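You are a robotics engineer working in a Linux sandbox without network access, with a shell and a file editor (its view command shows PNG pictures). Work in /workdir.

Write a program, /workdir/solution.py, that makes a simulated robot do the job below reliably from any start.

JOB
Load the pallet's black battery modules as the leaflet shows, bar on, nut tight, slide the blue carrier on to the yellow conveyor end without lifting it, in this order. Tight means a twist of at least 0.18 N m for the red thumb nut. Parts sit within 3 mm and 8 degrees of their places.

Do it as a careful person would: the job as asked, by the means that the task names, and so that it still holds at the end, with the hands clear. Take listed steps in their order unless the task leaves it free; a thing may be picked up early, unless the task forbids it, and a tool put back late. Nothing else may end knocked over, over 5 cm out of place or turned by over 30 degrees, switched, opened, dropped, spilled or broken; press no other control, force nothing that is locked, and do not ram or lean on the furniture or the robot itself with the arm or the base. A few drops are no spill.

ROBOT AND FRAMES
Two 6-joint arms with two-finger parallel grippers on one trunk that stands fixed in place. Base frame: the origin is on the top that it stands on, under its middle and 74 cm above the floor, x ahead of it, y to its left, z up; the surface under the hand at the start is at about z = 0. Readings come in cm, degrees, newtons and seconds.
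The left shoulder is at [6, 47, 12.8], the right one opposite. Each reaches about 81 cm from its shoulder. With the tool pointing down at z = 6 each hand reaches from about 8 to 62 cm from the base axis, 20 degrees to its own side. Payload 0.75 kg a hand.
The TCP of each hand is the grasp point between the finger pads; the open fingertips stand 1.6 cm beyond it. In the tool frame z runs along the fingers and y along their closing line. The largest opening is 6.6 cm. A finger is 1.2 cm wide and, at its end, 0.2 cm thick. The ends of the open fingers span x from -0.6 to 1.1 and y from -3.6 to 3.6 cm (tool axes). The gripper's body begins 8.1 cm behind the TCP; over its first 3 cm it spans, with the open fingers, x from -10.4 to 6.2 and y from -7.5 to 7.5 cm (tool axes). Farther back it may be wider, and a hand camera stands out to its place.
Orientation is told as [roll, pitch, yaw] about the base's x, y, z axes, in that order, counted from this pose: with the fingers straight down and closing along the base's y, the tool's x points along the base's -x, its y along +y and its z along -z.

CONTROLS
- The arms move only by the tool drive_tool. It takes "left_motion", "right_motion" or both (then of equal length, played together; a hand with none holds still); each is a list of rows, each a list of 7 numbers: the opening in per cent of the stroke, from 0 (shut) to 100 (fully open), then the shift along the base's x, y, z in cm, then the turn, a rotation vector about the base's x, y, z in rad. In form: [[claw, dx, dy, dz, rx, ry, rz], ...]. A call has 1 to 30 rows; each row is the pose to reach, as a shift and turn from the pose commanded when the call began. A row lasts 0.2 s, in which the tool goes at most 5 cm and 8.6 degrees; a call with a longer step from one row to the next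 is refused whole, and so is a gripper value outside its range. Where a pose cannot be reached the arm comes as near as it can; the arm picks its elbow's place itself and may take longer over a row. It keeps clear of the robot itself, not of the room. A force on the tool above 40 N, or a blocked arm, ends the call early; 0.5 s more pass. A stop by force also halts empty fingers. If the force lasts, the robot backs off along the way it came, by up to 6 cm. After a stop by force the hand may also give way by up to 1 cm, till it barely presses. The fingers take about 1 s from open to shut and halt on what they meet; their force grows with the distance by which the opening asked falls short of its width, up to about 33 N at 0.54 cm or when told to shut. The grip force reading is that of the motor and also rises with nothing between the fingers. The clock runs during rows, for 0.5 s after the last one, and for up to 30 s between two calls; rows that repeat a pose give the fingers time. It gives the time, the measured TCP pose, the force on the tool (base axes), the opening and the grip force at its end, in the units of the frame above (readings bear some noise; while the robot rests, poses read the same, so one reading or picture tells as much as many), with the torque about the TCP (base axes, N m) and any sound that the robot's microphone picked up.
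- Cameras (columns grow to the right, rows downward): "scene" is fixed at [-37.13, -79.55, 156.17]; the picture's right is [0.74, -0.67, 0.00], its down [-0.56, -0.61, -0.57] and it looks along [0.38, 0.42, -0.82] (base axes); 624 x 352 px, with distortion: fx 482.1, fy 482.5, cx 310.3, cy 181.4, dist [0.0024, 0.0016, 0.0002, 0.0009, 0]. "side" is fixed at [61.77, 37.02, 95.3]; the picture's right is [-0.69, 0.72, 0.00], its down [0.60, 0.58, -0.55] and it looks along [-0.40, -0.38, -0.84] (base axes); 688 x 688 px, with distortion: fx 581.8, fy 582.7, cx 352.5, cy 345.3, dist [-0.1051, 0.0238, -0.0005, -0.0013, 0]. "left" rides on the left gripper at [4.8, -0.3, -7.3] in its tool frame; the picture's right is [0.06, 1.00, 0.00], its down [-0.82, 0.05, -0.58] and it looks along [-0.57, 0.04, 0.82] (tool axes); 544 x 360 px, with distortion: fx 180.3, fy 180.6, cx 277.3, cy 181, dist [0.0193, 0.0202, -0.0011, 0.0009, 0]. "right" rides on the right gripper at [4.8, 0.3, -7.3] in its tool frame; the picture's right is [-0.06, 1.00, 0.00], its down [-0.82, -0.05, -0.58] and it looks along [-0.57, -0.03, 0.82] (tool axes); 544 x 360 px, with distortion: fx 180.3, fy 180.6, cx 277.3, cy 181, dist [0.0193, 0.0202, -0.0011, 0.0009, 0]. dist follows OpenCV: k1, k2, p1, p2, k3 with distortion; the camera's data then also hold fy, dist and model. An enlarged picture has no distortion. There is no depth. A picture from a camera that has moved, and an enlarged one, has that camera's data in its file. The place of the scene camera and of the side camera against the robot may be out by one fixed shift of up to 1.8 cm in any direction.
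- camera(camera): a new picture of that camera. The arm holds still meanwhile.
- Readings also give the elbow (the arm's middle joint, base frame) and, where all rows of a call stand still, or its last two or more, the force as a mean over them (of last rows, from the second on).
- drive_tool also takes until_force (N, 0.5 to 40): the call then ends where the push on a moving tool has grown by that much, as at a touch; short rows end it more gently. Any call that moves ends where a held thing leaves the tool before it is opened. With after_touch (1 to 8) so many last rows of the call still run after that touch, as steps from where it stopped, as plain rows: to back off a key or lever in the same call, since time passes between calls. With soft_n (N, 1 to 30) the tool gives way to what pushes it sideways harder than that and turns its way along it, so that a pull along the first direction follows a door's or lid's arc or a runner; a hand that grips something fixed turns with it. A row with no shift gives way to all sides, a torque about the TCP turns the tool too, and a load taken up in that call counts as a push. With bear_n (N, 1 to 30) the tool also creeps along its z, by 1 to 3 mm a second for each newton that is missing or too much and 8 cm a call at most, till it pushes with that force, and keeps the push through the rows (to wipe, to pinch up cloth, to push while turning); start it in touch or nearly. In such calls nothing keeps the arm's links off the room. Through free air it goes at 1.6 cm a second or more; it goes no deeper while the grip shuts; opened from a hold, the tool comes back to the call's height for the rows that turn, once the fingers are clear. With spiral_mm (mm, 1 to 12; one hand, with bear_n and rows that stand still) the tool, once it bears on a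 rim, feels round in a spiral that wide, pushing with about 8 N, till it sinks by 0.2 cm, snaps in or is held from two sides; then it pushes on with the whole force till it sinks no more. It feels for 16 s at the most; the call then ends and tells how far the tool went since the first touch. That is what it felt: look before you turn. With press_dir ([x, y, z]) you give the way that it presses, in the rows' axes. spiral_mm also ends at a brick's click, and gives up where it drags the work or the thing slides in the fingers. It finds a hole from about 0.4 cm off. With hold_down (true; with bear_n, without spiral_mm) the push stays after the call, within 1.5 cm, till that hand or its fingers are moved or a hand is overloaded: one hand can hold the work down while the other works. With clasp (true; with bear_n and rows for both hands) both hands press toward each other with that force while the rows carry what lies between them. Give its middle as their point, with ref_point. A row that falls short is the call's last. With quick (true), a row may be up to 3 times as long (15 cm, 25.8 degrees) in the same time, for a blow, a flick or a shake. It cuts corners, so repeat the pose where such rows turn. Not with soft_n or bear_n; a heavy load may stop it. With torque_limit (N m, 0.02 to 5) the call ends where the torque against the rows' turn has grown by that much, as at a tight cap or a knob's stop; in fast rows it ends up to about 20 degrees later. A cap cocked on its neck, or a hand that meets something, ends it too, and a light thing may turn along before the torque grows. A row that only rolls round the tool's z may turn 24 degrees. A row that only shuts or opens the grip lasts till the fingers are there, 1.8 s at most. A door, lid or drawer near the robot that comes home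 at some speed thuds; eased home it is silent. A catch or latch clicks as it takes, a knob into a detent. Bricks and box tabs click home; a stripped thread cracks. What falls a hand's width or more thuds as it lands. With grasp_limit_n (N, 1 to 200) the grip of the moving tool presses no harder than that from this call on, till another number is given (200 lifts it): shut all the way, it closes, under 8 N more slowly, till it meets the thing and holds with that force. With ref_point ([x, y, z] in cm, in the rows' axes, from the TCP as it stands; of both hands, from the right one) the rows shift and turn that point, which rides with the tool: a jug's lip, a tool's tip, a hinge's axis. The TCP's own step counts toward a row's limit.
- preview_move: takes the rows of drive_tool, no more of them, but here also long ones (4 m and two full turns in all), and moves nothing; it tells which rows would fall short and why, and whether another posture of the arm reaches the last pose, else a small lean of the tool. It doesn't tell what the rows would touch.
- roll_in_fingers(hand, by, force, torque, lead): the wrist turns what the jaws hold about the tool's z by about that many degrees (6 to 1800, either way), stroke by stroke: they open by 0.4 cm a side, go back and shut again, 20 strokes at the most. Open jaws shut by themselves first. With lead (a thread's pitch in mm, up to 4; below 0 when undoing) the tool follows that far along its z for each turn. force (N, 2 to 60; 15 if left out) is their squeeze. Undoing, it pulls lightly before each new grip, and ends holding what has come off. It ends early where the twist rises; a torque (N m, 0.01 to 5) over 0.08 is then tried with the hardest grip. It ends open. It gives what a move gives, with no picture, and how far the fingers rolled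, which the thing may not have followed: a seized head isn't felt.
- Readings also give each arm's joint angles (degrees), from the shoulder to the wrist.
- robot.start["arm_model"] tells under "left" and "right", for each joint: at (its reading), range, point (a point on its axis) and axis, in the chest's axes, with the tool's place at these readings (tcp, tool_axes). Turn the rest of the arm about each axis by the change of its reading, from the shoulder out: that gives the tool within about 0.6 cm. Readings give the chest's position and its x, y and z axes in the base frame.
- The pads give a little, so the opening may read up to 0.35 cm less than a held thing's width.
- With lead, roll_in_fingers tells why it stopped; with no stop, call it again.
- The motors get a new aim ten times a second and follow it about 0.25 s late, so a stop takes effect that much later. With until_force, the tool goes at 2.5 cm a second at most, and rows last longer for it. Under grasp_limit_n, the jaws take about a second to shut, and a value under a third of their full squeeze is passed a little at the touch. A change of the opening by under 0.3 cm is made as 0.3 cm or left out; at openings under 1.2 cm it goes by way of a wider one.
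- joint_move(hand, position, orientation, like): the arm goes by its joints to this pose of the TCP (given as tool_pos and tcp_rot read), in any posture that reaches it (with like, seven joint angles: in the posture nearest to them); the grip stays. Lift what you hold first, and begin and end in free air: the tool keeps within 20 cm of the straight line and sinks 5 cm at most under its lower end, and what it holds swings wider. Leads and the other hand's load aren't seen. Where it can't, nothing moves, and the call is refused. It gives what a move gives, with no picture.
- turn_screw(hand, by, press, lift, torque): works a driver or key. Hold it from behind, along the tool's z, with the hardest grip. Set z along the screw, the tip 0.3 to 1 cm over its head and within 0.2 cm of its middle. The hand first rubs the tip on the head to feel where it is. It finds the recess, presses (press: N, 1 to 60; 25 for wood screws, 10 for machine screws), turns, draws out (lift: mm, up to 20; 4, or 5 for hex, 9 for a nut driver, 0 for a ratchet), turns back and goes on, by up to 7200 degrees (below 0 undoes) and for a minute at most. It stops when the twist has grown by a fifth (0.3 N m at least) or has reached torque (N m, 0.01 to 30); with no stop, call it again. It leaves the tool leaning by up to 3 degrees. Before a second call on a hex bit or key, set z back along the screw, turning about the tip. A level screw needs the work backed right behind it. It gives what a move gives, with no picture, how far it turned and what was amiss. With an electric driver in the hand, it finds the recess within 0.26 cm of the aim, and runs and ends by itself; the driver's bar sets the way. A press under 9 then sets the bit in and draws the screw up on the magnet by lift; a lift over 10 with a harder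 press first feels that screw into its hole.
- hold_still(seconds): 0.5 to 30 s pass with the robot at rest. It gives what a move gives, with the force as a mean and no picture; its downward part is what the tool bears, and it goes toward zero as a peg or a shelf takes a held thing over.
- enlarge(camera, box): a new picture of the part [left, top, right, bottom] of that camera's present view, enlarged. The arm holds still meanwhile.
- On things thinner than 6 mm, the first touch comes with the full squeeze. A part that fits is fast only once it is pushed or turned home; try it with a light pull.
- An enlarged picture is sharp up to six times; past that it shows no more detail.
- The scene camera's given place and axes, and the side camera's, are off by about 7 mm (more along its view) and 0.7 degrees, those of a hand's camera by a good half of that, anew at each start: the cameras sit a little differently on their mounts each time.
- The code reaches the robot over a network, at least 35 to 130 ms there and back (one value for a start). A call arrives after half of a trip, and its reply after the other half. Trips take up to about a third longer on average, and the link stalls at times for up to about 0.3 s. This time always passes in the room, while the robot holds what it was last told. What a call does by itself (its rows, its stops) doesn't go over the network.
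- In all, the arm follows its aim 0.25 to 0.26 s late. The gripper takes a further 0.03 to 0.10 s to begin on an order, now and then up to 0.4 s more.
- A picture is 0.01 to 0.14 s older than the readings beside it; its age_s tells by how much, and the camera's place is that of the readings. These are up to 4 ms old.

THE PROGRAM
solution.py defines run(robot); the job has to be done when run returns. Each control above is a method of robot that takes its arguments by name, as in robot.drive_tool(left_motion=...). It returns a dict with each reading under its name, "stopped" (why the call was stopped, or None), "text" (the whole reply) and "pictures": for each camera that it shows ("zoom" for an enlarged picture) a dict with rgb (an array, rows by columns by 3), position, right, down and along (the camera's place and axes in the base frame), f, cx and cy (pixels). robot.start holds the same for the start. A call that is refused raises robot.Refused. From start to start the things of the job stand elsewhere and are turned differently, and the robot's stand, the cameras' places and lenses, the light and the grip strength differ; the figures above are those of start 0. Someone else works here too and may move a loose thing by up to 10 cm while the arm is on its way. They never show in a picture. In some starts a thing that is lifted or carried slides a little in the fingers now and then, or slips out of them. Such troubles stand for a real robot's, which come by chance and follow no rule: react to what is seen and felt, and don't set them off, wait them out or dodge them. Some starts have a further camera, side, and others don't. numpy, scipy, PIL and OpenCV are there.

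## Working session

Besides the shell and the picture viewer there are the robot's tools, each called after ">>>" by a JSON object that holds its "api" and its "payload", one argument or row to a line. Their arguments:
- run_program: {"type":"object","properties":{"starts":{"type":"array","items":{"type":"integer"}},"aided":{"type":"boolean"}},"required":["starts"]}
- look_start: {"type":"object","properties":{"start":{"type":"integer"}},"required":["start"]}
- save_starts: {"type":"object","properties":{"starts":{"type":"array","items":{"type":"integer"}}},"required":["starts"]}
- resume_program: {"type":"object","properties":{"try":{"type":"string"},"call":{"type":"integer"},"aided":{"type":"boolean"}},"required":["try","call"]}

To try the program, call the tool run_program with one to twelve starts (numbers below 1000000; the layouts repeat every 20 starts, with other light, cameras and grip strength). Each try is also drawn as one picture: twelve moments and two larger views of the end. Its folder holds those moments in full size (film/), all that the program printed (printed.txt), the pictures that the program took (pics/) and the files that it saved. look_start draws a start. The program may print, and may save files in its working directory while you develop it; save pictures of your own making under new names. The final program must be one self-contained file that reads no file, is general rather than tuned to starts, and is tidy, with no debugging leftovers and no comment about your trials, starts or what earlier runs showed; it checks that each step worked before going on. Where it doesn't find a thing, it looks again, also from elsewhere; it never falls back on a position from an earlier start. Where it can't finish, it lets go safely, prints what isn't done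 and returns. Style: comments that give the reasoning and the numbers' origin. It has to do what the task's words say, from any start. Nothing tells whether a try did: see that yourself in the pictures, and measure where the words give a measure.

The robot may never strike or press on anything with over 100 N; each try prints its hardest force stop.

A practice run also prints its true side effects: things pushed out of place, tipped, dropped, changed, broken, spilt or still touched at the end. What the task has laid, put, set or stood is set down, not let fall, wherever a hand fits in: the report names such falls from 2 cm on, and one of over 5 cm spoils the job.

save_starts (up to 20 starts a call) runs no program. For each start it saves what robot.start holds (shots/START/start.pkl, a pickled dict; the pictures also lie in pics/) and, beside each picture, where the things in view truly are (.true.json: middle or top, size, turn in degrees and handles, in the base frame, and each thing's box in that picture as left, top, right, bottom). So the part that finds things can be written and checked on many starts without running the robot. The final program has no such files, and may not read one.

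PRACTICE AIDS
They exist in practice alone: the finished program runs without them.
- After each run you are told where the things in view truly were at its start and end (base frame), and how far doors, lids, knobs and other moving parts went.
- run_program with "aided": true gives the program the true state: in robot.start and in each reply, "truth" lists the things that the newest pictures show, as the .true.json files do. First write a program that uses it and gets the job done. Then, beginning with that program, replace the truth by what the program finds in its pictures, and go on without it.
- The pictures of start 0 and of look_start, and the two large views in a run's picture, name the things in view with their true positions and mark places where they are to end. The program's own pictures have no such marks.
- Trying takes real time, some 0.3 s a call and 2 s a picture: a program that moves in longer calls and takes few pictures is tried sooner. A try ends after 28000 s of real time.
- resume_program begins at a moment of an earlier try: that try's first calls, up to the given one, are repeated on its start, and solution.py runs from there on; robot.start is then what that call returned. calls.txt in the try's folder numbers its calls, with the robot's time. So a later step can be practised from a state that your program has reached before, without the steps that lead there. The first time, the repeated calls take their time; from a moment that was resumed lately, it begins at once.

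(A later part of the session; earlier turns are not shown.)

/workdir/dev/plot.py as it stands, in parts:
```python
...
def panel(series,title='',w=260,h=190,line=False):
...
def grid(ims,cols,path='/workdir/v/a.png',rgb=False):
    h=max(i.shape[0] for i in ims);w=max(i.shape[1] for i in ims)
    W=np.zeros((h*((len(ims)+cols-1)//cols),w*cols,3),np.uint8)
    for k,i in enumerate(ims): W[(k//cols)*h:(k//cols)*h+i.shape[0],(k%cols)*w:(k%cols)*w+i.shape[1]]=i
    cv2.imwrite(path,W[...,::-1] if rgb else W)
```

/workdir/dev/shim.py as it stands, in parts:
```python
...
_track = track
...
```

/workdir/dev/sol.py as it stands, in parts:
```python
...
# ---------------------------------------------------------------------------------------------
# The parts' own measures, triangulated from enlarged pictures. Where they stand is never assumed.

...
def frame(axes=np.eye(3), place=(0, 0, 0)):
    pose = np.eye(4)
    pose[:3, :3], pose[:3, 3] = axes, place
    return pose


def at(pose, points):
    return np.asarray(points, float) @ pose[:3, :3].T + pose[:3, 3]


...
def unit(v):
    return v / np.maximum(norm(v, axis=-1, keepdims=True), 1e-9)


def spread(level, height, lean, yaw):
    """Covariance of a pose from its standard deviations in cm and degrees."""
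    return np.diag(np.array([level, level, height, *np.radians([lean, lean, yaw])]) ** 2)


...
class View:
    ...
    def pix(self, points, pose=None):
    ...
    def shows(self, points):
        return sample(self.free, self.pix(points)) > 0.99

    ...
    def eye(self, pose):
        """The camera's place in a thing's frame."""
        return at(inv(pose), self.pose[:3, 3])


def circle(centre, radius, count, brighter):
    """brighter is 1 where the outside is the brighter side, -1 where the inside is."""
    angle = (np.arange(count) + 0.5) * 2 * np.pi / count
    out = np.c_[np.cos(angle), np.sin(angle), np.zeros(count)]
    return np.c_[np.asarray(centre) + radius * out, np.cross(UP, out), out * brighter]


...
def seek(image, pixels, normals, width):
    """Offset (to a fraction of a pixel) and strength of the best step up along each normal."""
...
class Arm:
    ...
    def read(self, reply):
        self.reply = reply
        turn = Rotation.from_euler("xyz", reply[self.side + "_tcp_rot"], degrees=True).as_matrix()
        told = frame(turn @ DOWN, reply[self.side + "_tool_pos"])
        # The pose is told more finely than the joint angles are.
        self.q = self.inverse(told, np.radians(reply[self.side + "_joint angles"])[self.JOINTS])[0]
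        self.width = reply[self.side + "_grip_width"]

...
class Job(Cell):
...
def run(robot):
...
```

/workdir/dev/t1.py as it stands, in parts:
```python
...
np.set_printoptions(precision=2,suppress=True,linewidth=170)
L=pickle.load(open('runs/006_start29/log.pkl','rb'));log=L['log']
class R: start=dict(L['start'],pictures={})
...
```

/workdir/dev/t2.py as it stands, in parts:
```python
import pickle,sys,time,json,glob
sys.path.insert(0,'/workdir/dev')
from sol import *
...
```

```bash
cd /workdir && cut -c1-230 runs/007_start3/log.txt | head -150
```

```text
[  1] move l t=2 to [25. 41. 27.] h-0.0 t0.0 err [-0.03  0.13  0.33] 0.2deg F[ 2.5 -0.5  3.3] w6.6
[  2] move r t=3 to [ 25. -41.  27.] h-0.0 t0.0 err [-0.1   0.04 -0.04] 0.1deg F[3.4 1.2 1.6] w6.6
[  3] move l t=6 to [19.52 18.   32.  ] h-65.0 t15.0 err [ 0.06 -0.29 -0.52] 0.6deg F[-1.1  3.6 -2.9] w6.6
[  5] move l t=10 to [25. 41. 27.] h-0.0 t0.0 err [-0.27  0.21  0.15] 0.3deg F[ 0.2 -0.6  1.5] w6.6
[  6] move r t=13 to [24.2  -8.15 29.  ] h64.9 t12.0 err [-0.02  0.21 -0.58] 1.0deg F[-1.6 -3.4 -3. ] w6.6
[  7] sight_carrier 566/0.93 458/0.85 148/0.24 286/0.54 [26.75  0.79  7.2 ] h2.1 t0.7
[  8] move r t=15 to [20.51  0.84 22.  ] h106.2 t10.8 err [-0.    0.05 -0.13] 1.0deg F[-1.1 -4.8 -2.3] w6.6
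[  9] sight_carrier 378/0.92 130/0.32 92/0.24 89/0.20 [27.03  0.08  6.97] h1.8 t0.4
[ 10] sight_fingers 71/0.85 [-0.18  0.38  0.09 -0.    0.01 -0.01]
[ 11] move r t=18 to [ 18.96 -18.52  23.  ] h65.5 t28.0 err [-0.32 -0.32  0.58] 0.7deg F[1.3 3.8 2.3] w6.6
[ 12] sight_carrier 537/0.84 149/0.23 129/0.20 123/0.19 [27.23 -0.34  7.11] h-0.1 t0.1
[ 13] move r t=21 to [31.52 -5.71 23.  ] h40.4 t19.9 err [ 0.24  0.22 -0.44] 0.6deg F[-2.5 -4.4 -1.2] w6.6
[ 14] sight_carrier 436/0.98 117/0.29 95/0.22 111/0.23 [27.26 -0.46  7.08] h-0.3 t0.2
[ 15] move r t=24 to [27.3  -0.48 22.  ] h75.4 t0.0 err [-0.18 -0.18 -0.29] 0.7deg F[-2.9 -6.7 -2.3] w6.6
[ 16] sight_carrier 485/0.94 89/0.19 130/0.24 94/0.17 [27.32 -0.48  7.08] h-0.1 t0.1
[ 17] move r t=27 to [ 25. -41.  27.] h-0.0 t0.0 err [-0.23  0.12  0.85] 1.2deg F[2.  1.3 2. ] w6.6
[ 18] move l t=30 to [24.86  5.01 29.  ] h-65.8 t12.0 err [-0.02  0.07 -0.6 ] 0.6deg F[-1.9  5.5 -3.3] w6.6
[ 19] sight_carrier 460/0.78 373/0.79 160/0.26 84/0.19 [26.58 -1.84  6.98] h2.2 t3.4
[ 20] sight_fingers 77/0.92 [ 0.05 -0.09  0.7   0.    0.    0.01]
[ 21] move l t=33 to [20.42 -0.77 22.  ] h-106.3 t10.8 err [-0.01  0.04 -0.33] 1.2deg F[-1.2  6.9 -2.2] w6.6
[ 22] sight_carrier 357/0.86 85/0.21 80/0.18 103/0.26 [26.6  -0.24  7.14] h0.6 t0.5
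[ 23] move l t=36 to [18.75 18.07 23.  ] h-66.2 t28.0 err [0.1  0.31 0.59] 1.2deg F[ 1.5 -3.4  2.6] w6.6
[ 24] sight_carrier 436/0.68 113/0.18 128/0.20 116/0.18 [26.9  -0.16  7.15] h0.4 t0.3
[ 25] move l t=39 to [31.19  4.99 23.  ] h-41.1 t19.9 err [ 0.35 -0.12 -0.29] 0.9deg F[-2.6  4.5 -2.7] w6.6
[ 26] sight_carrier 401/0.89 77/0.18 73/0.18 111/0.25 [26.93 -0.15  7.04] h0.1 t0.4
[ 27] move l t=42 to [26.91 -0.16 22.  ] h-76.1 t0.0 err [-0.31  0.04 -0.16] 0.9deg F[-3.3  8.8 -4.2] w6.6
[ 28] sight_carrier 446/0.87 137/0.27 99/0.20 139/0.27 [26.9  -0.22  7.  ] h0.2 t0.1
[ 28] get_ready [26.9  -0.13  7.05] h0.3 t0.0| err [-0.6   0.07 -0.05] trueyaw 0 tilt 0
   [ 0.5   0.28  0.05 -2.08  1.82 -2.22] [-0.02 -0.02 -0.68] [-0.06 -0.13 -0.21]
   [ 0.58 -0.    0.11 -0.72  1.05  2.04] [ 0.19 -0.36 -0.05] [-0.08 -0.44  0.29]
[ 29] move l t=45 to [32.21 28.65 32.  ] h-35.0 t15.0 err [ 0.23 -0.08  0.75] 0.8deg F[ 3.4 -3.2  3.4] w6.6
[ 31] move l t=47 to [33.61 24.69 25.  ] h-0.0 t8.0 err [-0.28  0.28 -0.4 ] 1.0deg F[-1.   0.9  1.4] w6.6
[ 32] note_modules 144/1.00 124/0.93 78/0.94 48/0.86 14/0.30 18/0.24 13/0.34 31/0.22
        [32.61 22.34 12.55] h-26.0 t0.0| err [-0.59  0.04 -0.05] trueyaw -26 tilt 0
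        [35.33 28.67 12.5 ] h-59.0 t0.0| err [-0.57  0.07 -0.1 ] trueyaw -59 tilt 0
        [27.25 32.01 12.56] h-40.0 t0.0| err [-0.55  0.11 -0.04] trueyaw -40 tilt 0
        [38.09 34.7  12.61] h10.0 t0.0| err [-0.71  0.    0.01] trueyaw 9 tilt 0
[ 33] move l t=49 to [39.43 35.18 25.  ] h-0.0 t8.0 err [ 0.3  -0.19  0.18] 0.5deg F[-3.2  1.2 -1.9] w6.6
[ 34] note_modules 144/1.00 114/0.89 111/1.00 16/0.53 17/0.17 1/0.12 4/0.09 1/0.10
        [38.14 34.83 12.51] h10.0 t0.0| err [-0.66  0.13 -0.09] trueyaw 9 tilt 0
        [40.71 41.17 12.45] h-40.0 t0.0| err [-0.59  0.27 -0.15] trueyaw -40 tilt 0
        [35.3  28.72 12.53] h-58.0 t0.0| err [-0.6   0.12 -0.07] trueyaw -59 tilt 0
[ 35] move l t=53 to [32.75 22.07 16.05] h-62.0 t0.0 err [-0.6   0.16  0.02] 1.0deg F[ 0.8 -1.1  2.2] w5.5
[ 36] note_modules 130/0.98 144/1.00 60/1.00 18/0.38 17/0.31 6/0.21 5/0.26 17/0.40
        [35.27 28.66 12.57] h-59.0 t0.0| err [-0.63  0.06 -0.03] trueyaw -59 tilt 0
        [32.53 22.36 12.56] h-26.0 t0.0| err [-0.67  0.06 -0.04] trueyaw -26 tilt 0
        [24.53 25.62 12.54] h13.0 t0.0| err [-0.67  0.02 -0.06] trueyaw -50 tilt 0
[ 37] move l t=55 to [32.68 22.09 11.56] h-62.0 t0.0 err [-0.05  0.07 -0.08] 0.1deg F[ 0.4 -0.7  3.2] w5.5
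[ 38] grip l 3.7 -> 4.47 f26.3
[ 39] move l t=60 to [13.87 -3.13  8.82] h-36.0 t0.1 err [-0.03  0.12 -0.62] 1.3deg F[ 0.5 -1.1 -0.5] w4.47
[ 40] find_lid 73/0.99 10/0.14 [13.63 -3.    9.31] h-0.2 t1.2 vs expected [-0.06 -0.06  0.05] [-0.04  0.14 -0.  ]| err [-0.63 -0.02  0.11] trueyaw -1 tilt 1
[ 41] move l t=62 to [13.93 -3.07  7.21] h-36.0 t0.1 err [ 0.06 -0.03  0.39] 0.3deg F[ 0.3 -3.8  6.7] w4.47
[ 42] grip l 5.5 -> 5.46 f0.0
[ 43] move l t=64 to [13.97 -3.09 11.35] h-35.9 t0.3 err [ 0.04 -0.01 -0.09] 0.9deg F[ 0.5  0.2 -3.1] w5.46
[ 44] move l t=69 to [25. 41. 27.] h-0.0 t0.0 err [-0.04 -0.24  1.53] 1.9deg F[ 0.9 -0.7 -1.6] w5.46
[ 45] move r t=72 to [13.92 -2.8  12.1 ] h42.0 t0.0 err [-0.19 -0.28 -0.71] 1.1deg F[0.7 0.4 2.1] w5.5
[ 46] note_modules 138/0.96 8/0.29 5/0.62 13/0.41 13/0.19 13/0.27 24/0.20 5/0.11
        [13.88 -3.06  8.65] h0.0 t0.0| err [-0.62 -0.06  0.05] trueyaw 0 tilt 0
[ 47] move r t=74 to [14.1  -2.86  7.65] h42.0 t0.0 err [ 0.18 -0.1   0.21] 0.3deg F[0.4 0.7 1.7] w5.5
[ 48] grip r 3.7 -> 4.51 f22.2
[ 49] move r t=79 to [31.35 -9.91 16.16] h42.0 t0.2 err [-0.16  0.28 -0.07] 0.4deg F[ 0.6 -0.2  0.4] w4.51
[ 50] find_lid 63/0.95 14/0.20 [30.94 -9.88 17.04] h0.2 t0.3 vs expected [ 0.11 -0.13  0.16] [-0.1  -0.09 -0.  ]| err [-0.58  0.11  0.04] trueyaw 0 tilt 0
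[ 50] see_carrier 286/0.97 286/0.97 33/0.11 [26.91 -0.12  7.07] h0.3 t0.1| err [-0.59  0.08 -0.03] trueyaw 0 tilt 0
[ 51] move r t=80 to [31.25 -9.76 15.31] h42.0 t0.3 err [0.08 0.07 0.19] 0.3deg F[2.8 4.4 0.4] w4.51
[ 52] move r t=81 to [31.25 -9.76 15.31] h42.0 t0.3 err [ 0.07 -0.12 -0.42] 0.2deg F[ 4.3  4.4 -1.3] w4.51
[ 53] move r t=82 to [31.25 -9.76 15.31] h42.0 t0.3 err [ 0.09  0.03 -0.07] 0.3deg F[-0.6 -0.5 -3.2] w4.51
[ 54] move r t=83 to [31.25 -9.76 15.31] h42.0 t0.3 err [ 0.06  0.02 -0.03] 0.2deg F[ 1.8  3.7 -2.4] w4.51
[ 55] move r t=85 to [31.25 -9.76 12.89] h42.0 t0.3 err [-0.09 -0.22  0.26] 0.4deg F[ 0.4  2.4 11.7] w4.51
[ 56] find_lid 65/0.89 10/0.14 [ 30.93 -10.29  14.07] h0.2 t0.2 vs expected [0.01 0.01 0.01] [-0.13  0.13 -0.  ]| err [-0.58  0.02  0.07] trueyaw 0 tilt 0
[ 57] grip r 5.5 -> 5.5 f0.0
[ 58] move r t=88 to [31.2  -9.97 17.17] h42.0 t0.5 err [-0.1  -0.08 -0.02] 0.1deg F[ 0.6 -0.4 -2.2] w5.5
[ 59] move r t=92 to [ 25. -41.  27.] h-0.0 t0.0 err [ 0.25 -0.17  0.99] 1.1deg F[2.6 0.9 1.5] w5.5
[ 60] move l t=94 to [24.38 25.71 16.06] h-29.0 t18.0 err [ 0.29  0.01 -0.34] 0.6deg F[-0.1  0.6  2.6] w5.46
[ 61] note_modules 106/0.96 98/1.00 9/0.56 24/0.18 6/0.23 17/0.28 7/0.12 0/0.00
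        [24.56 25.62 12.61] h-50.0 t0.0| err [-0.64  0.02  0.01] trueyaw -50 tilt 0
        [27.21 32.   12.63] h-40.0 t0.0| err [-0.59  0.1   0.03] trueyaw -40 tilt 0
[ 62] move l t=99 to [24.57 25.79 11.63] h-92.0 t18.0 err [-0.14  0.1   0.2 ] 1.2deg F[-0.7 -0.1  3.1] w5.46
[ 63] grip l 3.7 -> 4.51 f23.3
[ 64] move l t=105 to [30.62 -3.32 16.17] h-41.9 t18.3 err [ 0.   -0.07 -1.27] 1.8deg F[ 3.5 -6.8  3.4] w4.49
[ 65] find_lid 53/0.84 12/0.20 [30.67 -3.62 15.61] h-4.9 t3.0 vs expected [-0.26 -0.1  -0.09] [ 0.93  1.49 -5.  ]| err [-0.62  0.09  0.12] trueyaw -5 tilt 3
[ 65] see_carrier 199/0.89 199/0.89 20/0.10 [26.82 -0.28  7.12] h0.2 t0.2| err [-0.68  0.02  0.02] trueyaw 0 tilt 0
[ 66] move l t=106 to [30.81 -3.41 15.61] h-37.0 t19.8 err [ 0.12  0.13 -0.77] 1.2deg F[ 3.6 -8.2 -0.4] w4.49
[ 67] move l t=107 to [30.81 -3.41 15.61] h-37.0 t19.8 err [-0.01 -0.06 -0.14] 0.2deg F[ 3.3 -6.3 -1. ] w4.49
[ 68] move l t=109 to [30.81 -3.41 13.19] h-37.0 t19.8 err [-0.07  0.08  0.19] 0.7deg F[1.  1.1 3. ] w4.49
[ 69] find_lid 63/0.98 11/0.18 [30.81 -3.51 14.11] h-0.6 t0.3 vs expected [ 0.02 -0.01  0.02] [ 0.32  0.42 -1.  ]| err [-0.61 -0.02  0.11] trueyaw 0 tilt 0
[ 70] grip l 5.5 -> 5.48 f0.0
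[ 71] move l t=112 to [30.6  -3.28 17.35] h-36.8 t20.2 err [ 0.11 -0.15  0.61] 1.1deg F[-1.1  1.3 -2.2] w5.48
[ 72] move l t=115 to [35.53 28.52 16.07] h-29.0 t0.0 err [-0.17  0.08  1.12] 1.2deg F[ 0.7 -0.1  2.9] w5.48
[ 73] note_modules 144/1.00 77/0.99 21/0.15 28/0.21 2/0.06 0/0.00 0/0.00 1/0.05
        [35.29 28.68 12.53] h-59.0 t0.0| err [-0.61  0.08 -0.07] trueyaw -59 tilt 0
        [38.16 34.81 12.51] h9.0 t0.0| err [-0.54  0.11 -0.09] trueyaw 9 tilt 0
[ 74] move l t=117 to [35.56 28.54 11.53] h-29.0 t0.0 err [-0.22  0.08  0.18] 0.3deg F[ 0.3 -0.2  2.5] w5.48
[ 75] move l t=118 to [35.56 28.54 11.53] h-29.0 t0.0 err [ 0.1  -0.01  0.02] 0.2deg F[-3.6  1.8  0.2] w5.48
[ 76] grip l 3.7 -> 4.49 f21.4
[ 77] move l t=123 to [31.13  3.26 15.97] h30.0 t0.1 err [-0.14 -0.18 -0.6 ] 2.3deg F[-0.6  2.6 -1.4] w4.49
[ 78] find_lid 74/1.00 24/0.25 [30.6   2.77 16.34] h1.0 t1.9 vs expected [-0.04 -0.07 -0.01] [-0.32  0.03  1.  ]| err [-0.57  0.01  0.05] trueyaw 0 tilt 2
[ 78] see_carrier 292/0.93 292/0.93 32/0.11 [26.95 -0.3   7.03] h0.2 t0.4| err [-0.55 -0.   -0.07] trueyaw 0 tilt 0
[ 79] move l t=124 to [31.32  3.35 15.22] h29.1 t0.2 err [ 0.19 -0.08 -0.75] 0.6deg F[ 3.4 -8.3  0.2] w4.49
[ 80] move l t=126 to [31.32  3.35 15.22] h29.1 t0.2 err [-0.01  0.05 -0.  ] 0.2deg F[ 5.1 -7.7 -0.3] w4.49
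[ 81] move l t=127 to [31.32  3.35 12.8 ] h29.1 t0.2 err [-0.    0.15  0.25] 0.6deg F[ 2.8 -4.8  5.8] w4.49
[ 82] find_lid 75/0.99 6/0.09 [30.93  3.26 14.06] h-1.2 t1.0 vs expected [0.   0.01 0.02] [-0.15  0.24 -1.  ]| err [-0.59  0.09  0.06] trueyaw -1 tilt 0
[ 83] grip l 5.5 -> 5.5 f0.1
[ 84] move l t=130 to [31.22  3.64 16.74] h28.6 t0.5 err [ 0.24 -0.23  1.12] 1.0deg F[-1.5  2.  -2.7] w5.5
[ 85] move l t=135 to [27.25 31.7  16.13] h-82.0 t0.0 err [-0.07  0.4   0.66] 2.9deg F[-0.4 -0.2  2.4] w5.5
[ 86] note_modules 144/1.00 99/1.00 7/0.22 15/0.14 8/0.11 8/0.47 4/0.20 4/0.33
        [27.2  32.04 12.57] h-39.0 t0.0| err [-0.6   0.14 -0.03] trueyaw -40 tilt 0
        [29.66 38.31 12.62] h-19.0 t0.0| err [-0.64  0.11  0.02] trueyaw -18 tilt 0
[ 87] move l t=137 to [27.25 31.74 11.57] h-81.0 t0.0 err [-0.34 -0.    0.15] 0.4deg F[-0.5  1.1  2.1] w5.5
[ 88] move l t=138 to [27.25 31.74 11.57] h-81.0 t0.0 err [ 0.15 -0.01 -0.15] 0.3deg F[-2.4  1.5 -1.2] w5.5
[ 89] grip l 3.7 -> 4.51 f22.2
[ 90] move l t=142 to [31.26  9.5  15.8 ] h-41.6 t0.2 err [-0.03  0.16 -1.03] 1.6deg F[-0.2  0.2 -0.5] w4.51
[ 91] find_lid 64/0.93 14/0.15 [30.91  9.8  15.93] h-0.6 t2.0 vs expected [-0.02  0.11  0.01] [ 0.35  0.55 -1.  ]| err [-0.64  0.04  0.03] trueyaw -1 tilt 2
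[ 91] see_carrier 213/0.96 213/0.96 21/0.10 [26.9  -0.27  7.01] h0.1 t0.1| err [-0.6   0.03 -0.09] trueyaw 0 tilt 0
[ 92] move l t=144 to [31.27  9.41 15.04] h-40.7 t0.5 err [ 0.08 -0.18 -0.28] 0.4deg F[ 3.7 -6.3 -0.9] w4.51
[ 93] move l t=145 to [31.27  9.41 15.04] h-40.7 t0.5 err [ 0.13 -0.05  0.01] 0.3deg F[ 2.9 -4.9 -0.7] w4.51
[ 94] move l t=146 to [31.27  9.41 15.04] h-40.7 t0.5 err [ 0.02 -0.05  0.05] 0.3deg F[ 4.1 -4.4 -0.5] w4.51
[ 95] move l t=147 to [31.27  9.41 12.62] h-40.7 t0.5 err [-0.13  0.21  0.26] 0.3deg F[ 1.2 -1.6  1.8] w4.51
[ 96] find_lid 66/0.88 9/0.14 [30.81  9.82 14.05] h-0.0 t0.7 vs expected [0.01 0.   0.  ] [-0.4  -0.19  0.  ]| err [-0.68  0.07  0.05] trueyaw 0 tilt 1
[ 97] grip l 5.5 -> 5.5 f0.0
[ 98] move l t=150 to [31.1   9.61 16.85] h-40.9 t0.7 err [0.16 0.06 0.3 ] 0.5deg F[-0.2  0.7 -2.6] w5.5
[ 99] move l t=153 to [38.29 34.55 16.01] h-63.0 t0.0 err [-0.    0.09  0.63] 1.5deg F[ 0.7 -0.2  2. ] w5.5
[100] note_modules 144/1.00 144/1.00 15/0.27 7/0.23 2/0.11 4/0.14 11/0.17 3/0.10
        [40.66 41.12 12.56] h-39.0 t0.0| err [-0.64  0.22 -0.04] trueyaw -40 tilt 0
        [38.1  34.82 12.54] h10.0 t0.0| err [-0.7   0.12 -0.06] trueyaw 9 tilt 0
[101] move l t=156 to [38.24 34.56 11.54] h-62.0 t0.0 err [-0.32  0.1   0.01] 0.2deg F[ 0.8 -1.1  2.4] w5.5
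[102] move l t=157 to [38.24 34.56 11.54] h-62.0 t0.0 err [-0.02  0.02  0.  ] 0.5deg F[-3.5  1.  -1.3] w5.5
[103] grip l 3.7 -> 4.51 f21.9
[104] move l t=162 to [13.78 -3.26  8.9 ] h-72.4 t0.2 err [ 0.13  0.08 -0.44] 1.3deg F[ 0.1 -1.5  0.6] w4.47
[105] find_lid 7/0.10 6/0.13 None
[106] move l t=164 to [13.78 -3.26  7.35] h-72.4 t0.2 err [0.19 0.03 0.54] 0.5deg F[ 1.1 -1.9 11.8] w4.47
[107] grip l 5.5 -> 5.46 f0.1
[108] move l t=167 to [13.84 -3.17 11.61] h-72.1 t0.7 err [-0.08  0.11 -0.16] 0.7deg F[-0.1  0.1 -2.5] w5.46
[109] move l t=171 to [25. 41. 27.] h-0.0 t0.0 err [ 0.35 -0.25  1.51] 1.8deg F[ 0.7  0.4 -3.1] w5.46
[110] move r t=175 to [13.92 -2.8  12.1 ] h42.0 t0.0 err [-0.44 -0.11 -0.64] 0.9deg F[ 1.1 -0.6  1.2] w5.5
[111] note_modules 141/0.98 6/0.67 10/0.30 20/0.19 12/0.43 0/0.00 0/0.00 5/0.12
        [13.89 -3.    8.67] h5.0 t0.0| err [-0.61 -0.1   0.07] trueyaw 5 tilt 0
[112] move r t=177 to [14.1  -2.78  7.67] h47.0 t0.0 err [ 0.19 -0.18 -0.2 ] 0.4deg F[ 0.3 -0.4  1.5] w5.5
[113] move r t=178 to [14.1  -2.78  7.67] h47.0 t0.0 err [0.1  0.22 0.19] 0.2deg F[-1.7 -4.7  0.1] w5.5
[114] move r t=179 to [14.1  -2.78  7.67] h47.0 t0.0 err [-0.01  0.3   0.19] 0.4deg F[1.  3.8 0.2] w5.5
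[115] move r t=180 to [14.1  -2.78  7.67] h47.0 t0.0 err [ 0.09  0.01 -0.24] 0.3deg F[0.9 4.3 0.3] w5.5
[116] grip r 3.7 -> 4.51 f21.8
[117] move r t=184 to [23.24 -9.98 15.71] h42.0 t0.3 err [-0.08  0.27 -0.46] 0.8deg F[ 0.1  2.1 -0.4] w4.51
[118] find_lid 57/0.95 11/0.24 [ 22.95 -10.01  16.55] h0.2 t0.7 vs expected [ 0.06 -0.03  0.07] [0.06 0.02 0.  ]| err [-0.59 -0.05  0.06] trueyaw 0 tilt 1
[118] see_carrier 77/0.90 77/0.90 10/0.12 [26.89 -0.26  7.08] h0.2 t0.1| err [-0.61  0.04 -0.02] trueyaw 0 tilt 0
[119] move r t=185 to [23.19 -9.94 14.96] h42.1 t0.3 err [0.03 0.04 0.21] 0.2deg F[ 2.7  5.  -0.9] w4.51
[120] move r t=187 to [23.19 -9.94 12.54] h42.1 t0.3 err [-0.07 -0.1   0.48] 0.9deg F[1.  0.3 0.6] w4.51
[121] find_lid 65/0.92 11/0.19 [ 22.93 -10.31  14.32] h0.3 t1.4 vs expected [ 0.01  0.01 -0.  ] [ 0.49 -0.03  0.  ]| err [-0.54  0.09  0.12] trueyaw 0 tilt 1
[122] grip r 5.5 -> 5.5 f0.1
[123] move r t=190 to [ 23.1  -10.12  16.82] h42.3 t0.4 err [0.15 0.45 0.73] 1.4deg F[-0.2 -0.4 -2.8] w5.5
[124] move r t=193 to [ 25. -41.  27.] h-0.0 t0.0 err [ 0.06 -0.31  0.66] 1.1deg F[ 1.3  1.  -1.8] w5.5
```

```bash
cd /workdir && cut -c1-230 runs/007_start3/log.txt | tail -n +151; ls runs/007_start3/pics | tail -12
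```

```text
[125] move l t=196 to [29.54 38.44 16.14] h-49.0 t18.0 err [-0.29  0.   -0.39] 1.0deg F[-0.9  0.4  2.2] w5.46
[126] note_modules 105/0.97 74/1.00 21/0.18 17/0.13 8/0.22 8/0.44 6/0.26 9/0.21
        [29.63 38.4  12.57] h-18.0 t0.0| err [-0.67  0.2  -0.03] trueyaw -18 tilt 0
        [32.36 44.64 12.6 ] h-9.0 t0.0| err [-0.64  0.24 -0.  ] trueyaw -9 tilt 0
[127] move l t=201 to [29.64 38.42 16.1 ] h-120.0 t12.0 err [ 0.22 -0.03  0.01] 1.7deg F[0.  0.4 1.9] w5.46
[128] note_modules 118/1.00 15/0.30 1/0.03 1/0.10 11/0.08 0/0.00 0/0.00 11/0.27
        [29.64 38.41 12.49] h-17.0 t0.0| err [-0.66  0.21 -0.11] trueyaw -18 tilt 0
[129] move l t=202 to [29.64 38.43 11.52] h-119.0 t12.0 err [-0.27  0.14  0.07] 0.1deg F[-0.3  0.9  3. ] w5.46
[130] move l t=204 to [29.64 38.43 11.52] h-119.0 t12.0 err [ 0.08 -0.09  0.03] 0.2deg F[-3.5  0.5 -0.8] w5.46
[131] grip l 3.7 -> 4.47 f21.8
[132] move l t=210 to [23.01 -3.62 16.01] h-101.8 t11.9 err [ 0.15  0.07 -1.43] 2.2deg F[ 2.7 -8.5  0.7] w4.47
[133] find_lid 18/0.33 None
[133] see_carrier 97/0.64 97/0.64 23/0.16 [26.84 -0.2   7.12] h0.2 t0.1| err [-0.66  0.1   0.02] trueyaw 0 tilt 0
[134] move l t=211 to [22.95 -3.56 15.38] h-101.8 t11.9 err [ 0.4   0.04 -0.35] 0.6deg F[ 2.4 -8.5  0.5] w4.47
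[135] move l t=212 to [22.95 -3.56 15.38] h-101.8 t11.9 err [0.08 0.04 0.13] 0.2deg F[ 3.6 -7.9 -0.4] w4.47
[136] move l t=214 to [22.95 -3.56 12.96] h-101.8 t11.9 err [-0.11  0.05  0.1 ] 0.6deg F[ 3.  -4.2  5.2] w4.47
[137] find_lid 22/0.32 7/0.17 None
[138] move l t=216 to [22.95 -3.56 16.08] h-101.8 t11.9 err [-0.09  0.17 -0.15] 0.5deg F[ 0.2  0.2 -5. ] w4.47
[139] find_lid 27/0.53 None
[139] see_carrier 131/0.72 131/0.72 15/0.11 [26.85 -0.16  7.12] h0.2 t0.1| err [-0.65  0.04  0.02] trueyaw 0 tilt 0
[140] move l t=217 to [22.96 -3.51 15.38] h-101.8 t11.9 err [-0.15  0.22 -0.04] 0.1deg F[ 1.7 -4.  -0.4] w4.47
[141] move l t=218 to [22.96 -3.51 15.38] h-101.8 t11.9 err [ 0.06  0.3  -0.05] 0.1deg F[-2.5  4.  -2.8] w4.47
[142] move l t=219 to [22.96 -3.51 15.38] h-101.8 t11.9 err [0.16 0.07 0.55] 0.5deg F[-2.4  6.8 -3.7] w4.47
[143] move l t=220 to [22.96 -3.51 15.38] h-101.8 t11.9 err [ 0.01 -0.07  0.1 ] 0.5deg F[ 0.8  0.  -0.1] w4.47
[144] move l t=222 to [22.96 -3.51 12.96] h-101.8 t11.9 err [-0.09 -0.02  0.09] 0.4deg F[ 0.6 -2.3  6.5] w4.47
[145] find_lid 13/0.22 None
[146] move l t=223 to [22.96 -3.51 16.08] h-101.8 t11.9 err [ 0.09  0.01 -0.2 ] 0.1deg F[-0.8  1.  -4.8] w4.47
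[147] find_lid 27/0.53 None
[147] see_carrier 125/0.73 125/0.73 21/0.13 [26.86 -0.23  7.11] h0.2 t0.1| err [-0.64  0.07  0.01] trueyaw 0 tilt 0
[148] move l t=224 to [22.98 -3.6  15.37] h-101.8 t11.8 err [-0.11  0.18 -0.25] 0.5deg F[ 1.6 -4.8 -0.4] w4.47
[149] move l t=226 to [22.98 -3.6  15.37] h-101.8 t11.8 err [-0.15  0.22 -0.12] 0.3deg F[-2.   6.  -2.7] w4.47
[150] move l t=227 to [22.98 -3.6  15.37] h-101.8 t11.8 err [-0.05 -0.03  0.27] 0.2deg F[-3.   5.9 -3.9] w4.47
[151] move l t=228 to [22.98 -3.6  12.95] h-101.8 t11.8 err [-0.1  -0.01  0.22] 0.3deg F[-0.1 -1.3  0.5] w4.47
[152] find_lid 20/0.36 None
[153] move l t=230 to [22.98 -3.6  16.07] h-101.8 t11.8 err [-0.06  0.06 -0.43] 0.4deg F[-0.1  0.  -4.5] w4.47
[154] move l t=234 to [25. 41. 27.] h-0.0 t0.0 err [0.07 0.06 1.97] 2.3deg F[ 1.  -0.8 -2.6] w4.47
161_zoom.json
161_zoom.png
165_zoom.json
165_zoom.png
167_zoom.json
167_zoom.png
174_zoom.json
174_zoom.png
176_zoom.json
176_zoom.png
181_zoom.json
181_zoom.png
```

View /workdir/runs/007_start3/film.png

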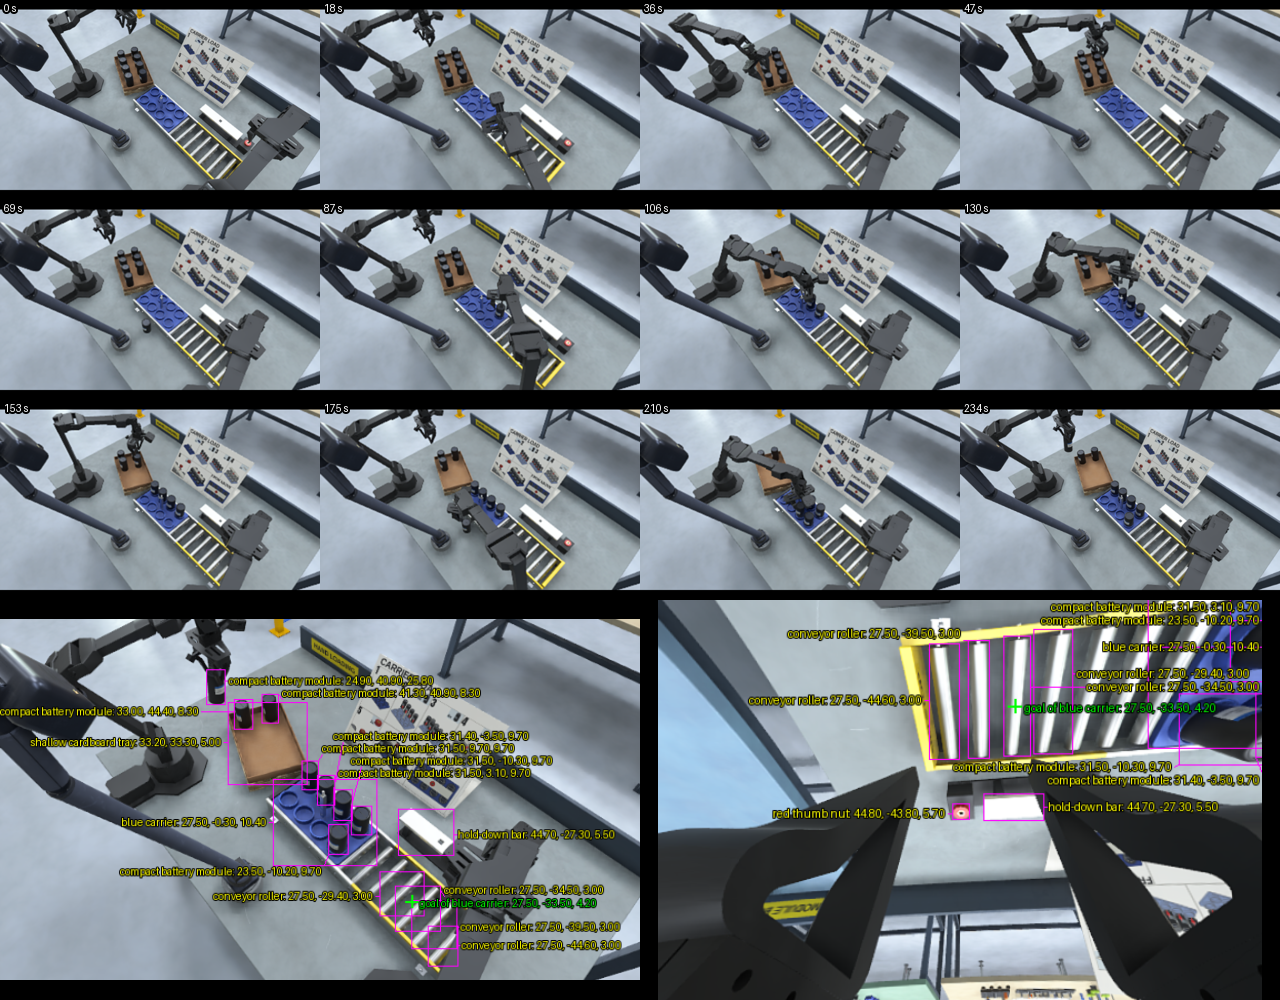

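```bash
cd /workdir && cat > dev/rp.py <<'E'
"""Replay a recorded run through the current code (with the shim). from rp import *"""
import pickle,sys,glob,types,cv2,numpy as np
sys.path.insert(0,'/workdir/dev')
from plot import grid
class End(BaseException): pass
def calls(run): return pickle.load(open(glob.glob(f'/workdir/runs/{run}*/calls.pkl')[0],'rb'))
def load(own=None):
    m=types.ModuleType('s')
    src=open(glob.glob(f'/workdir/runs/{own}*/solution.py')[0]).read() if own else open('/workdir/dev/sol.py').read()+open('/workdir/dev/shim.py').read()
    exec(compile(src,'sol','exec'),m.__dict__);return m
def replay(run,stop=10**9,own=False,m=None):
    start,C=calls(run);m=m or load(run if own else None)
    class Refused(Exception): pass
    class Fake:
        def __init__(s): s.start,s.Refused,s.k=start,Refused,0
        def __getattr__(s,name):
            def call(**k):
                if s.k>=min(len(C),stop): raise End
                n,_,rep=C[s.k]
                if n!=name: print('diverged at',s.k,n,name); raise End
                s.k+=1
                if isinstance(rep,str): raise Refused(rep)
                return rep
            return call
    J=m.Job.__init__
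    def init(s,*a): m.JOB=s;J(s,*a)
    m.Job.__init__=init
    try: m.run(Fake(),save=False)
    except End: pass
    return m
def pic(C,n):
    return np.asarray(list(C[n-1][2]['pictures'].values())[0]['rgb'])
def draw(m,v,pose,E,gamma=.7,col=(255,0,0),im=None):
    if im is None: im=(255*(v.rgb/255)**gamma*(0.7+0.3*v.free[...,None])).astype(np.uint8).copy()
    if pose is not None:
        for p in v.pix(m.at(pose,E[:,:3])): cv2.circle(im,(int(p[0]*16),int(p[1]*16)),10,col,-1,cv2.LINE_AA,4)
    return im
def show(m,ns,cols=3,gamma=.7,k=0):
    ims=[]
    for n in ns:
        V=[x for x in m.VIEWS if x[0]==n];im=None
        groups={}
        for _,v,f,E in V: groups.setdefault(round(float(np.abs(E[:,:2]).max())),[]).append((v,f,E))
        for g,col in zip(groups.values(),[(255,0,0),(0,255,0),(255,255,0),(255,0,255)]*3):
            v,f,E=max(g,key=lambda x:x[1].count);im=draw(m,v,f.pose,E,gamma,col,im)
        cv2.putText(im,str(n),(5,20),0,.6,(255,255,0),2);ims.append(im)
    grid(ims,cols,rgb=True)
E
cat > /tmp/a.py <<'E'
import sys;sys.path.insert(0,'/workdir/dev')
from rp import *
m=replay('007');show(m,[105,133,137,139,65,69,118,36,50])
E
python3 /tmp/a.py
```

```text
Calibrated on 10 pictures, with a misfit of 0.7 sigma.
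Stopped: a module won't go into its pocket. Not done: loading the modules.
```

View /workdir/v/a.png

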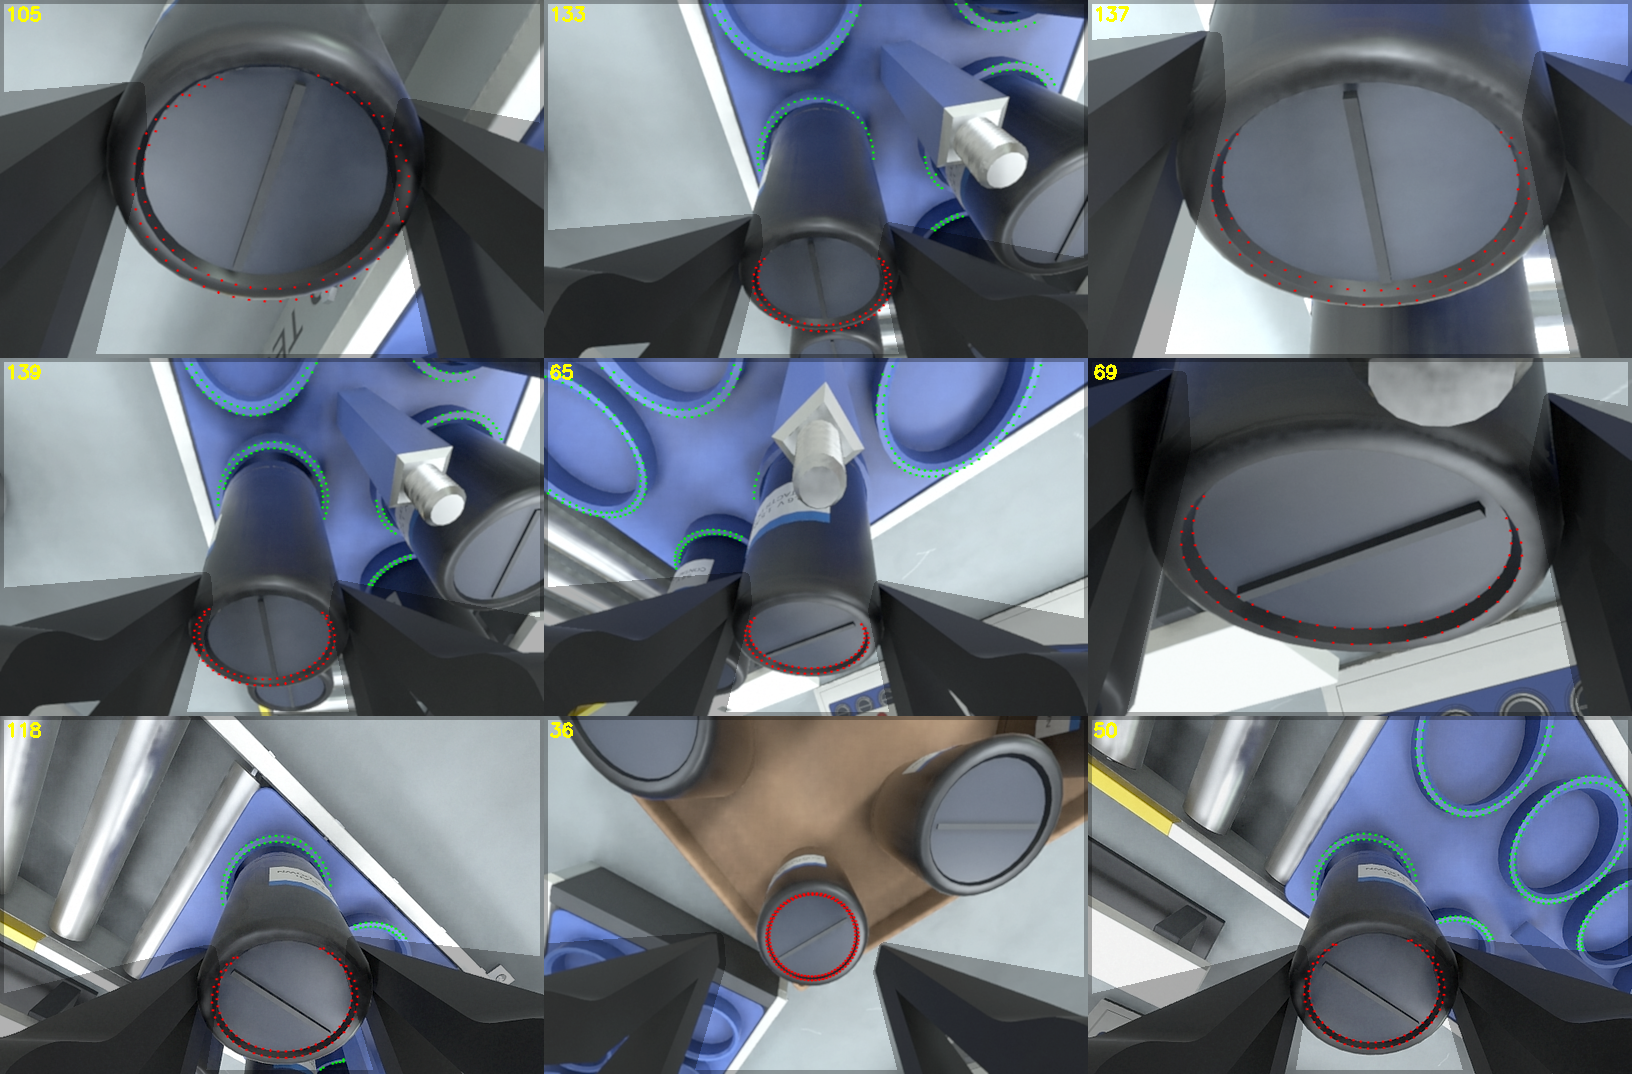

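```bash
cd /workdir && cat > /tmp/a.py <<'E'
import sys;sys.path.insert(0,'/workdir/dev')
from rp import *
s,C=calls('007')
L=pickle.load(open('runs/006_start29/log.pkl','rb'))['log']
ims=[]
for im in [pic(C,n) for n in(105,133,137,118,36,121,46)]+[np.asarray(L[i]['pic']['rgb']) for i in(27,29)]:
    f=cv2.GaussianBlur(im.astype(np.float32),(0,0),1.0)
    F=f[...,2]-f[...,0]
    ims.append(np.repeat(np.clip(80+F*5,0,255).astype(np.uint8)[...,None],3,2))
grid(ims,3)
im=pic(C,137);print(im[180,300],im[280,300],im[285,300],im[295,300],im[300,300],im[70,250],im[60,250])
im=pic(C,105);print(im[180,350],im[180,200],im[280,280],im[290,280],im[40,250],im[60,250])
E
python3 /tmp/a.py
```

```text
[ 89  99 112] [71 78 82] [65 69 70] [77 82 84] [54 58 60] [30 32 33] [56 59 62]
[41 47 60] [ 84  92 104] [40 42 42] [30 33 34] [60 63 64] [27 29 31]
```

View /workdir/v/a.png

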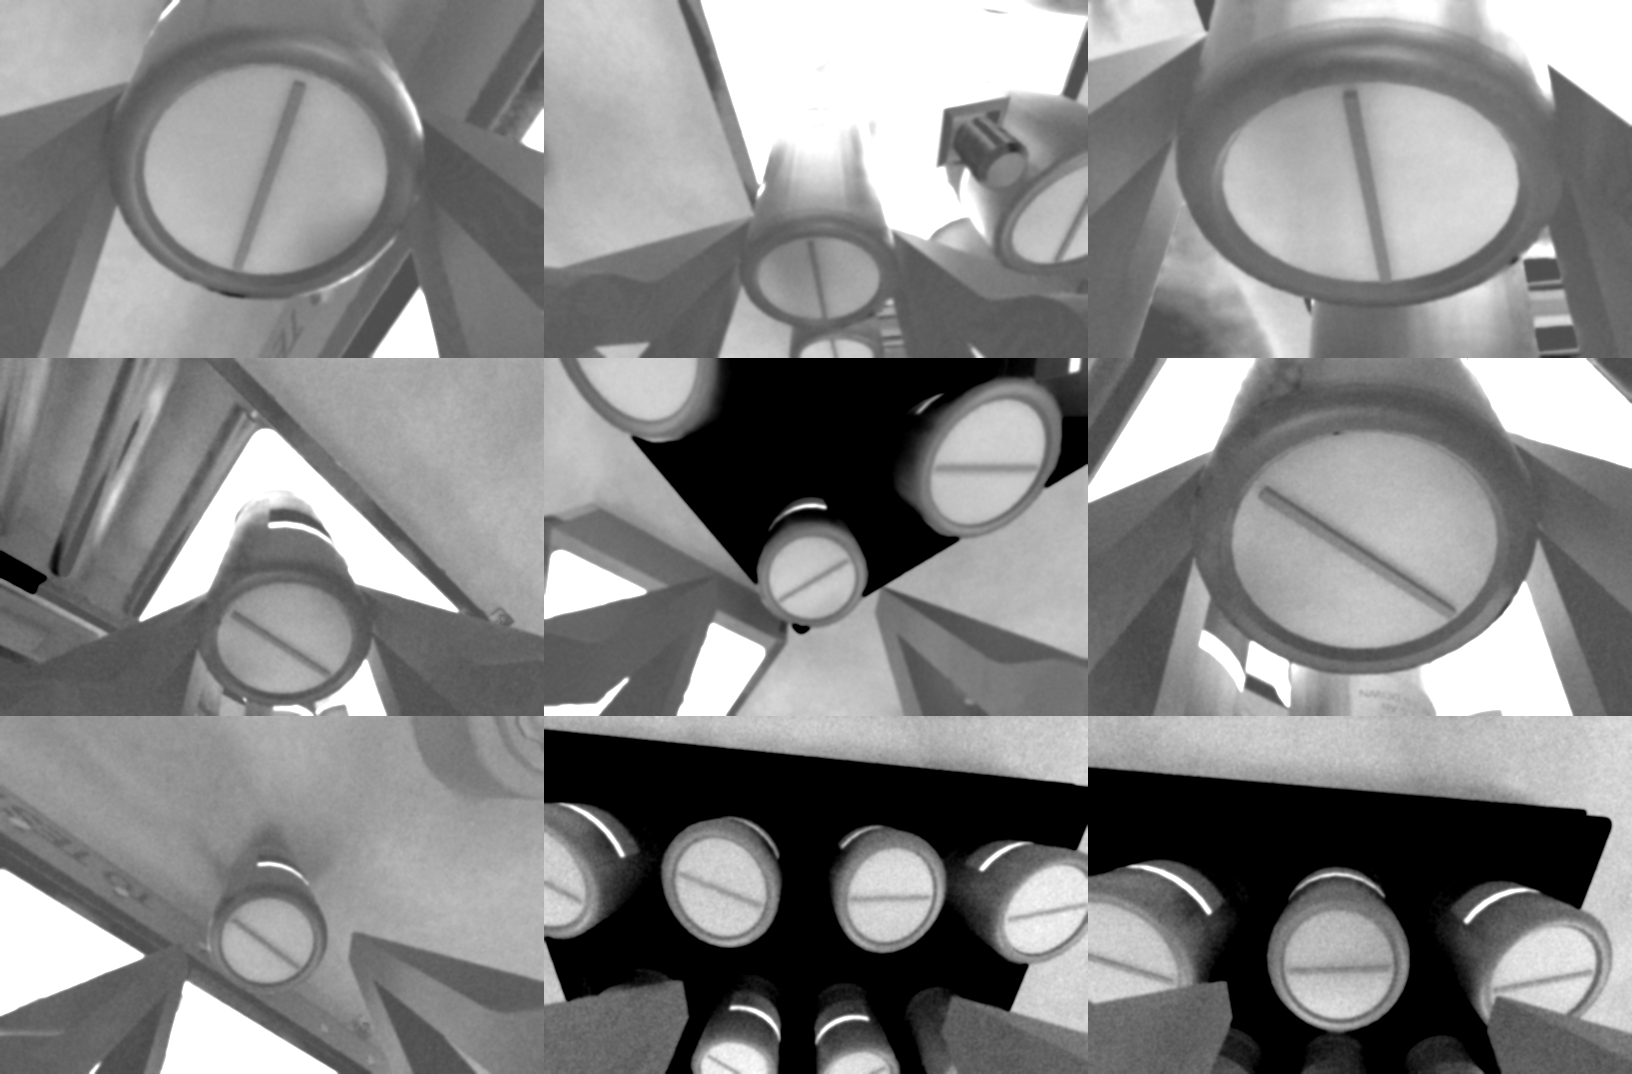

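```bash
cd /workdir && cat > /tmp/a.py <<'E'
import sys;sys.path.insert(0,'/workdir/dev')
from rp import *
from plot import panel
m=replay('007');s,C=calls('007')
from scipy.optimize import least_squares
data=[]
for n in (32,34,36,46,61,73,86,100,111,126,128,56,69,82,96,121,137,145,152):
    V=[x for x in m.VIEWS if x[0]==n]
    v=V[0][1]
    th=C[n-1][2]['truth'];th=th['things'] if isinstance(th,dict) else th
    F=cv2.GaussianBlur(3*(v.rgb[...,2]-v.rgb[...,0]),(0,0),1.0)
    for t in th:
        if 'module' not in t['name'] or t['tilt']>0: continue
        pose=m.frame(place=np.array(t['centre'])+(-0.6,0.05,4.33))
        if np.linalg.norm(v.eye(pose))>17: continue
        E=m.circle(m.UP*-.2,1.745,90,-1)
        if v.shows(m.at(pose,E[:,:3])).mean()<.95: continue
        sight=v.eye(pose)-E[:,:3];tw=(m.unit(E[:,:2])*sight[:,:2]).sum(1)/sight[:,2]
        f=m._track(v,pose,m.spread(.5,.2,.1,.1),E[tw<.5],image=F,widths=(14,10,6,4,3,2,2))
        p=v.pix(m.at(f.pose,E[:,:3]));nrm=m.unit(v.pix(m.at(f.pose,E[:,:3]+.01*E[:,3:6]))-p)[:,::-1]*[1,-1]
        b=v.pix(m.at(f.pose,E[:,:3]+.01*E[:,6:9]))-p;nrm*=np.sign((b*nrm).sum(1))[:,None]
        off,st=m.seek(F,p,nrm,10);d=off/((b*nrm).sum(1)*100)
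        print(n,f.count,round(f.share,2),(f.pose[:3,3]-pose[:3,3]).round(2),np.median(st).round(1),tw.max().round(2))
        data.append((tw[st>3],np.clip(d[st>3],-.05,.3)))
grid([panel(data[i::3][:6],'inset vs toward',520,400) for i in range(3)],3)
T=np.concatenate([d[0] for d in data]);D=np.concatenate([d[1] for d in data])
for a in np.arange(-1.6,1.8,.1):
    k=abs(T-a)<.05
    if k.sum()>3: print(round(a,1),k.sum(),np.median(D[k]).round(3))
E
python3 /tmp/a.py
```

```text
Calibrated on 10 pictures, with a misfit of 0.7 sigma.
Stopped: a module won't go into its pocket. Not done: loading the modules.
36 90 1.0 [-0.03  0.01 -0.05] 10.6 0.37
36 90 1.0 [-0.06 -0.01 -0.08] 10.8 0.27
46 90 1.0 [-0.01 -0.1  -0.01] 10.2 0.31
61 66 1.0 [ 0.03  0.06 -0.01] 11.4 0.81
61 79 1.0 [-0.04 -0.04  0.02] 9.4 0.55
73 90 1.0 [-0.    0.03 -0.11] 10.9 0.24
86 90 1.0 [ 0.    0.08 -0.07] 13.9 0.24
100 90 1.0 [-0.03  0.17 -0.06] 11.2 0.28
100 90 1.0 [-0.09  0.06 -0.11] 11.9 0.24
111 90 1.0 [ 0.   -0.14  0.01] 9.2 0.33
126 76 1.0 [-0.07  0.14 -0.04] 9.9 0.6
128 90 1.0 [-0.07  0.16 -0.12] 10.9 0.47
69 59 0.94 [ 0.02 -0.07  0.06] 6.6 1.06
137 65 0.94 [-0.11 -0.1   0.06] 10.3 0.75
145 62 0.9 [-0.1  -0.    0.05] 9.6 0.76
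-1.6 5 -0.002
-1.5 4 0.0
-1.4 4 0.005
-1.3 27 0.006
-1.2 21 0.002
-1.1 19 -0.001
-1.0 20 -0.003
-0.9 36 -0.05
-0.8 38 -0.05
-0.7 44 -0.006
-0.6 90 -0.003
-0.5 130 -0.002
-0.4 87 -0.002
-0.3 82 -0.0
-0.2 76 0.001
-0.1 74 0.002
0.0 83 0.002
0.1 83 -0.0
0.2 143 0.001
0.3 92 -0.001
0.4 43 0.002
0.5 42 0.005
0.6 32 0.012
0.7 24 0.032
0.8 20 0.039
0.9 4 0.068
1.0 7 0.083
1.1 4 0.102
```

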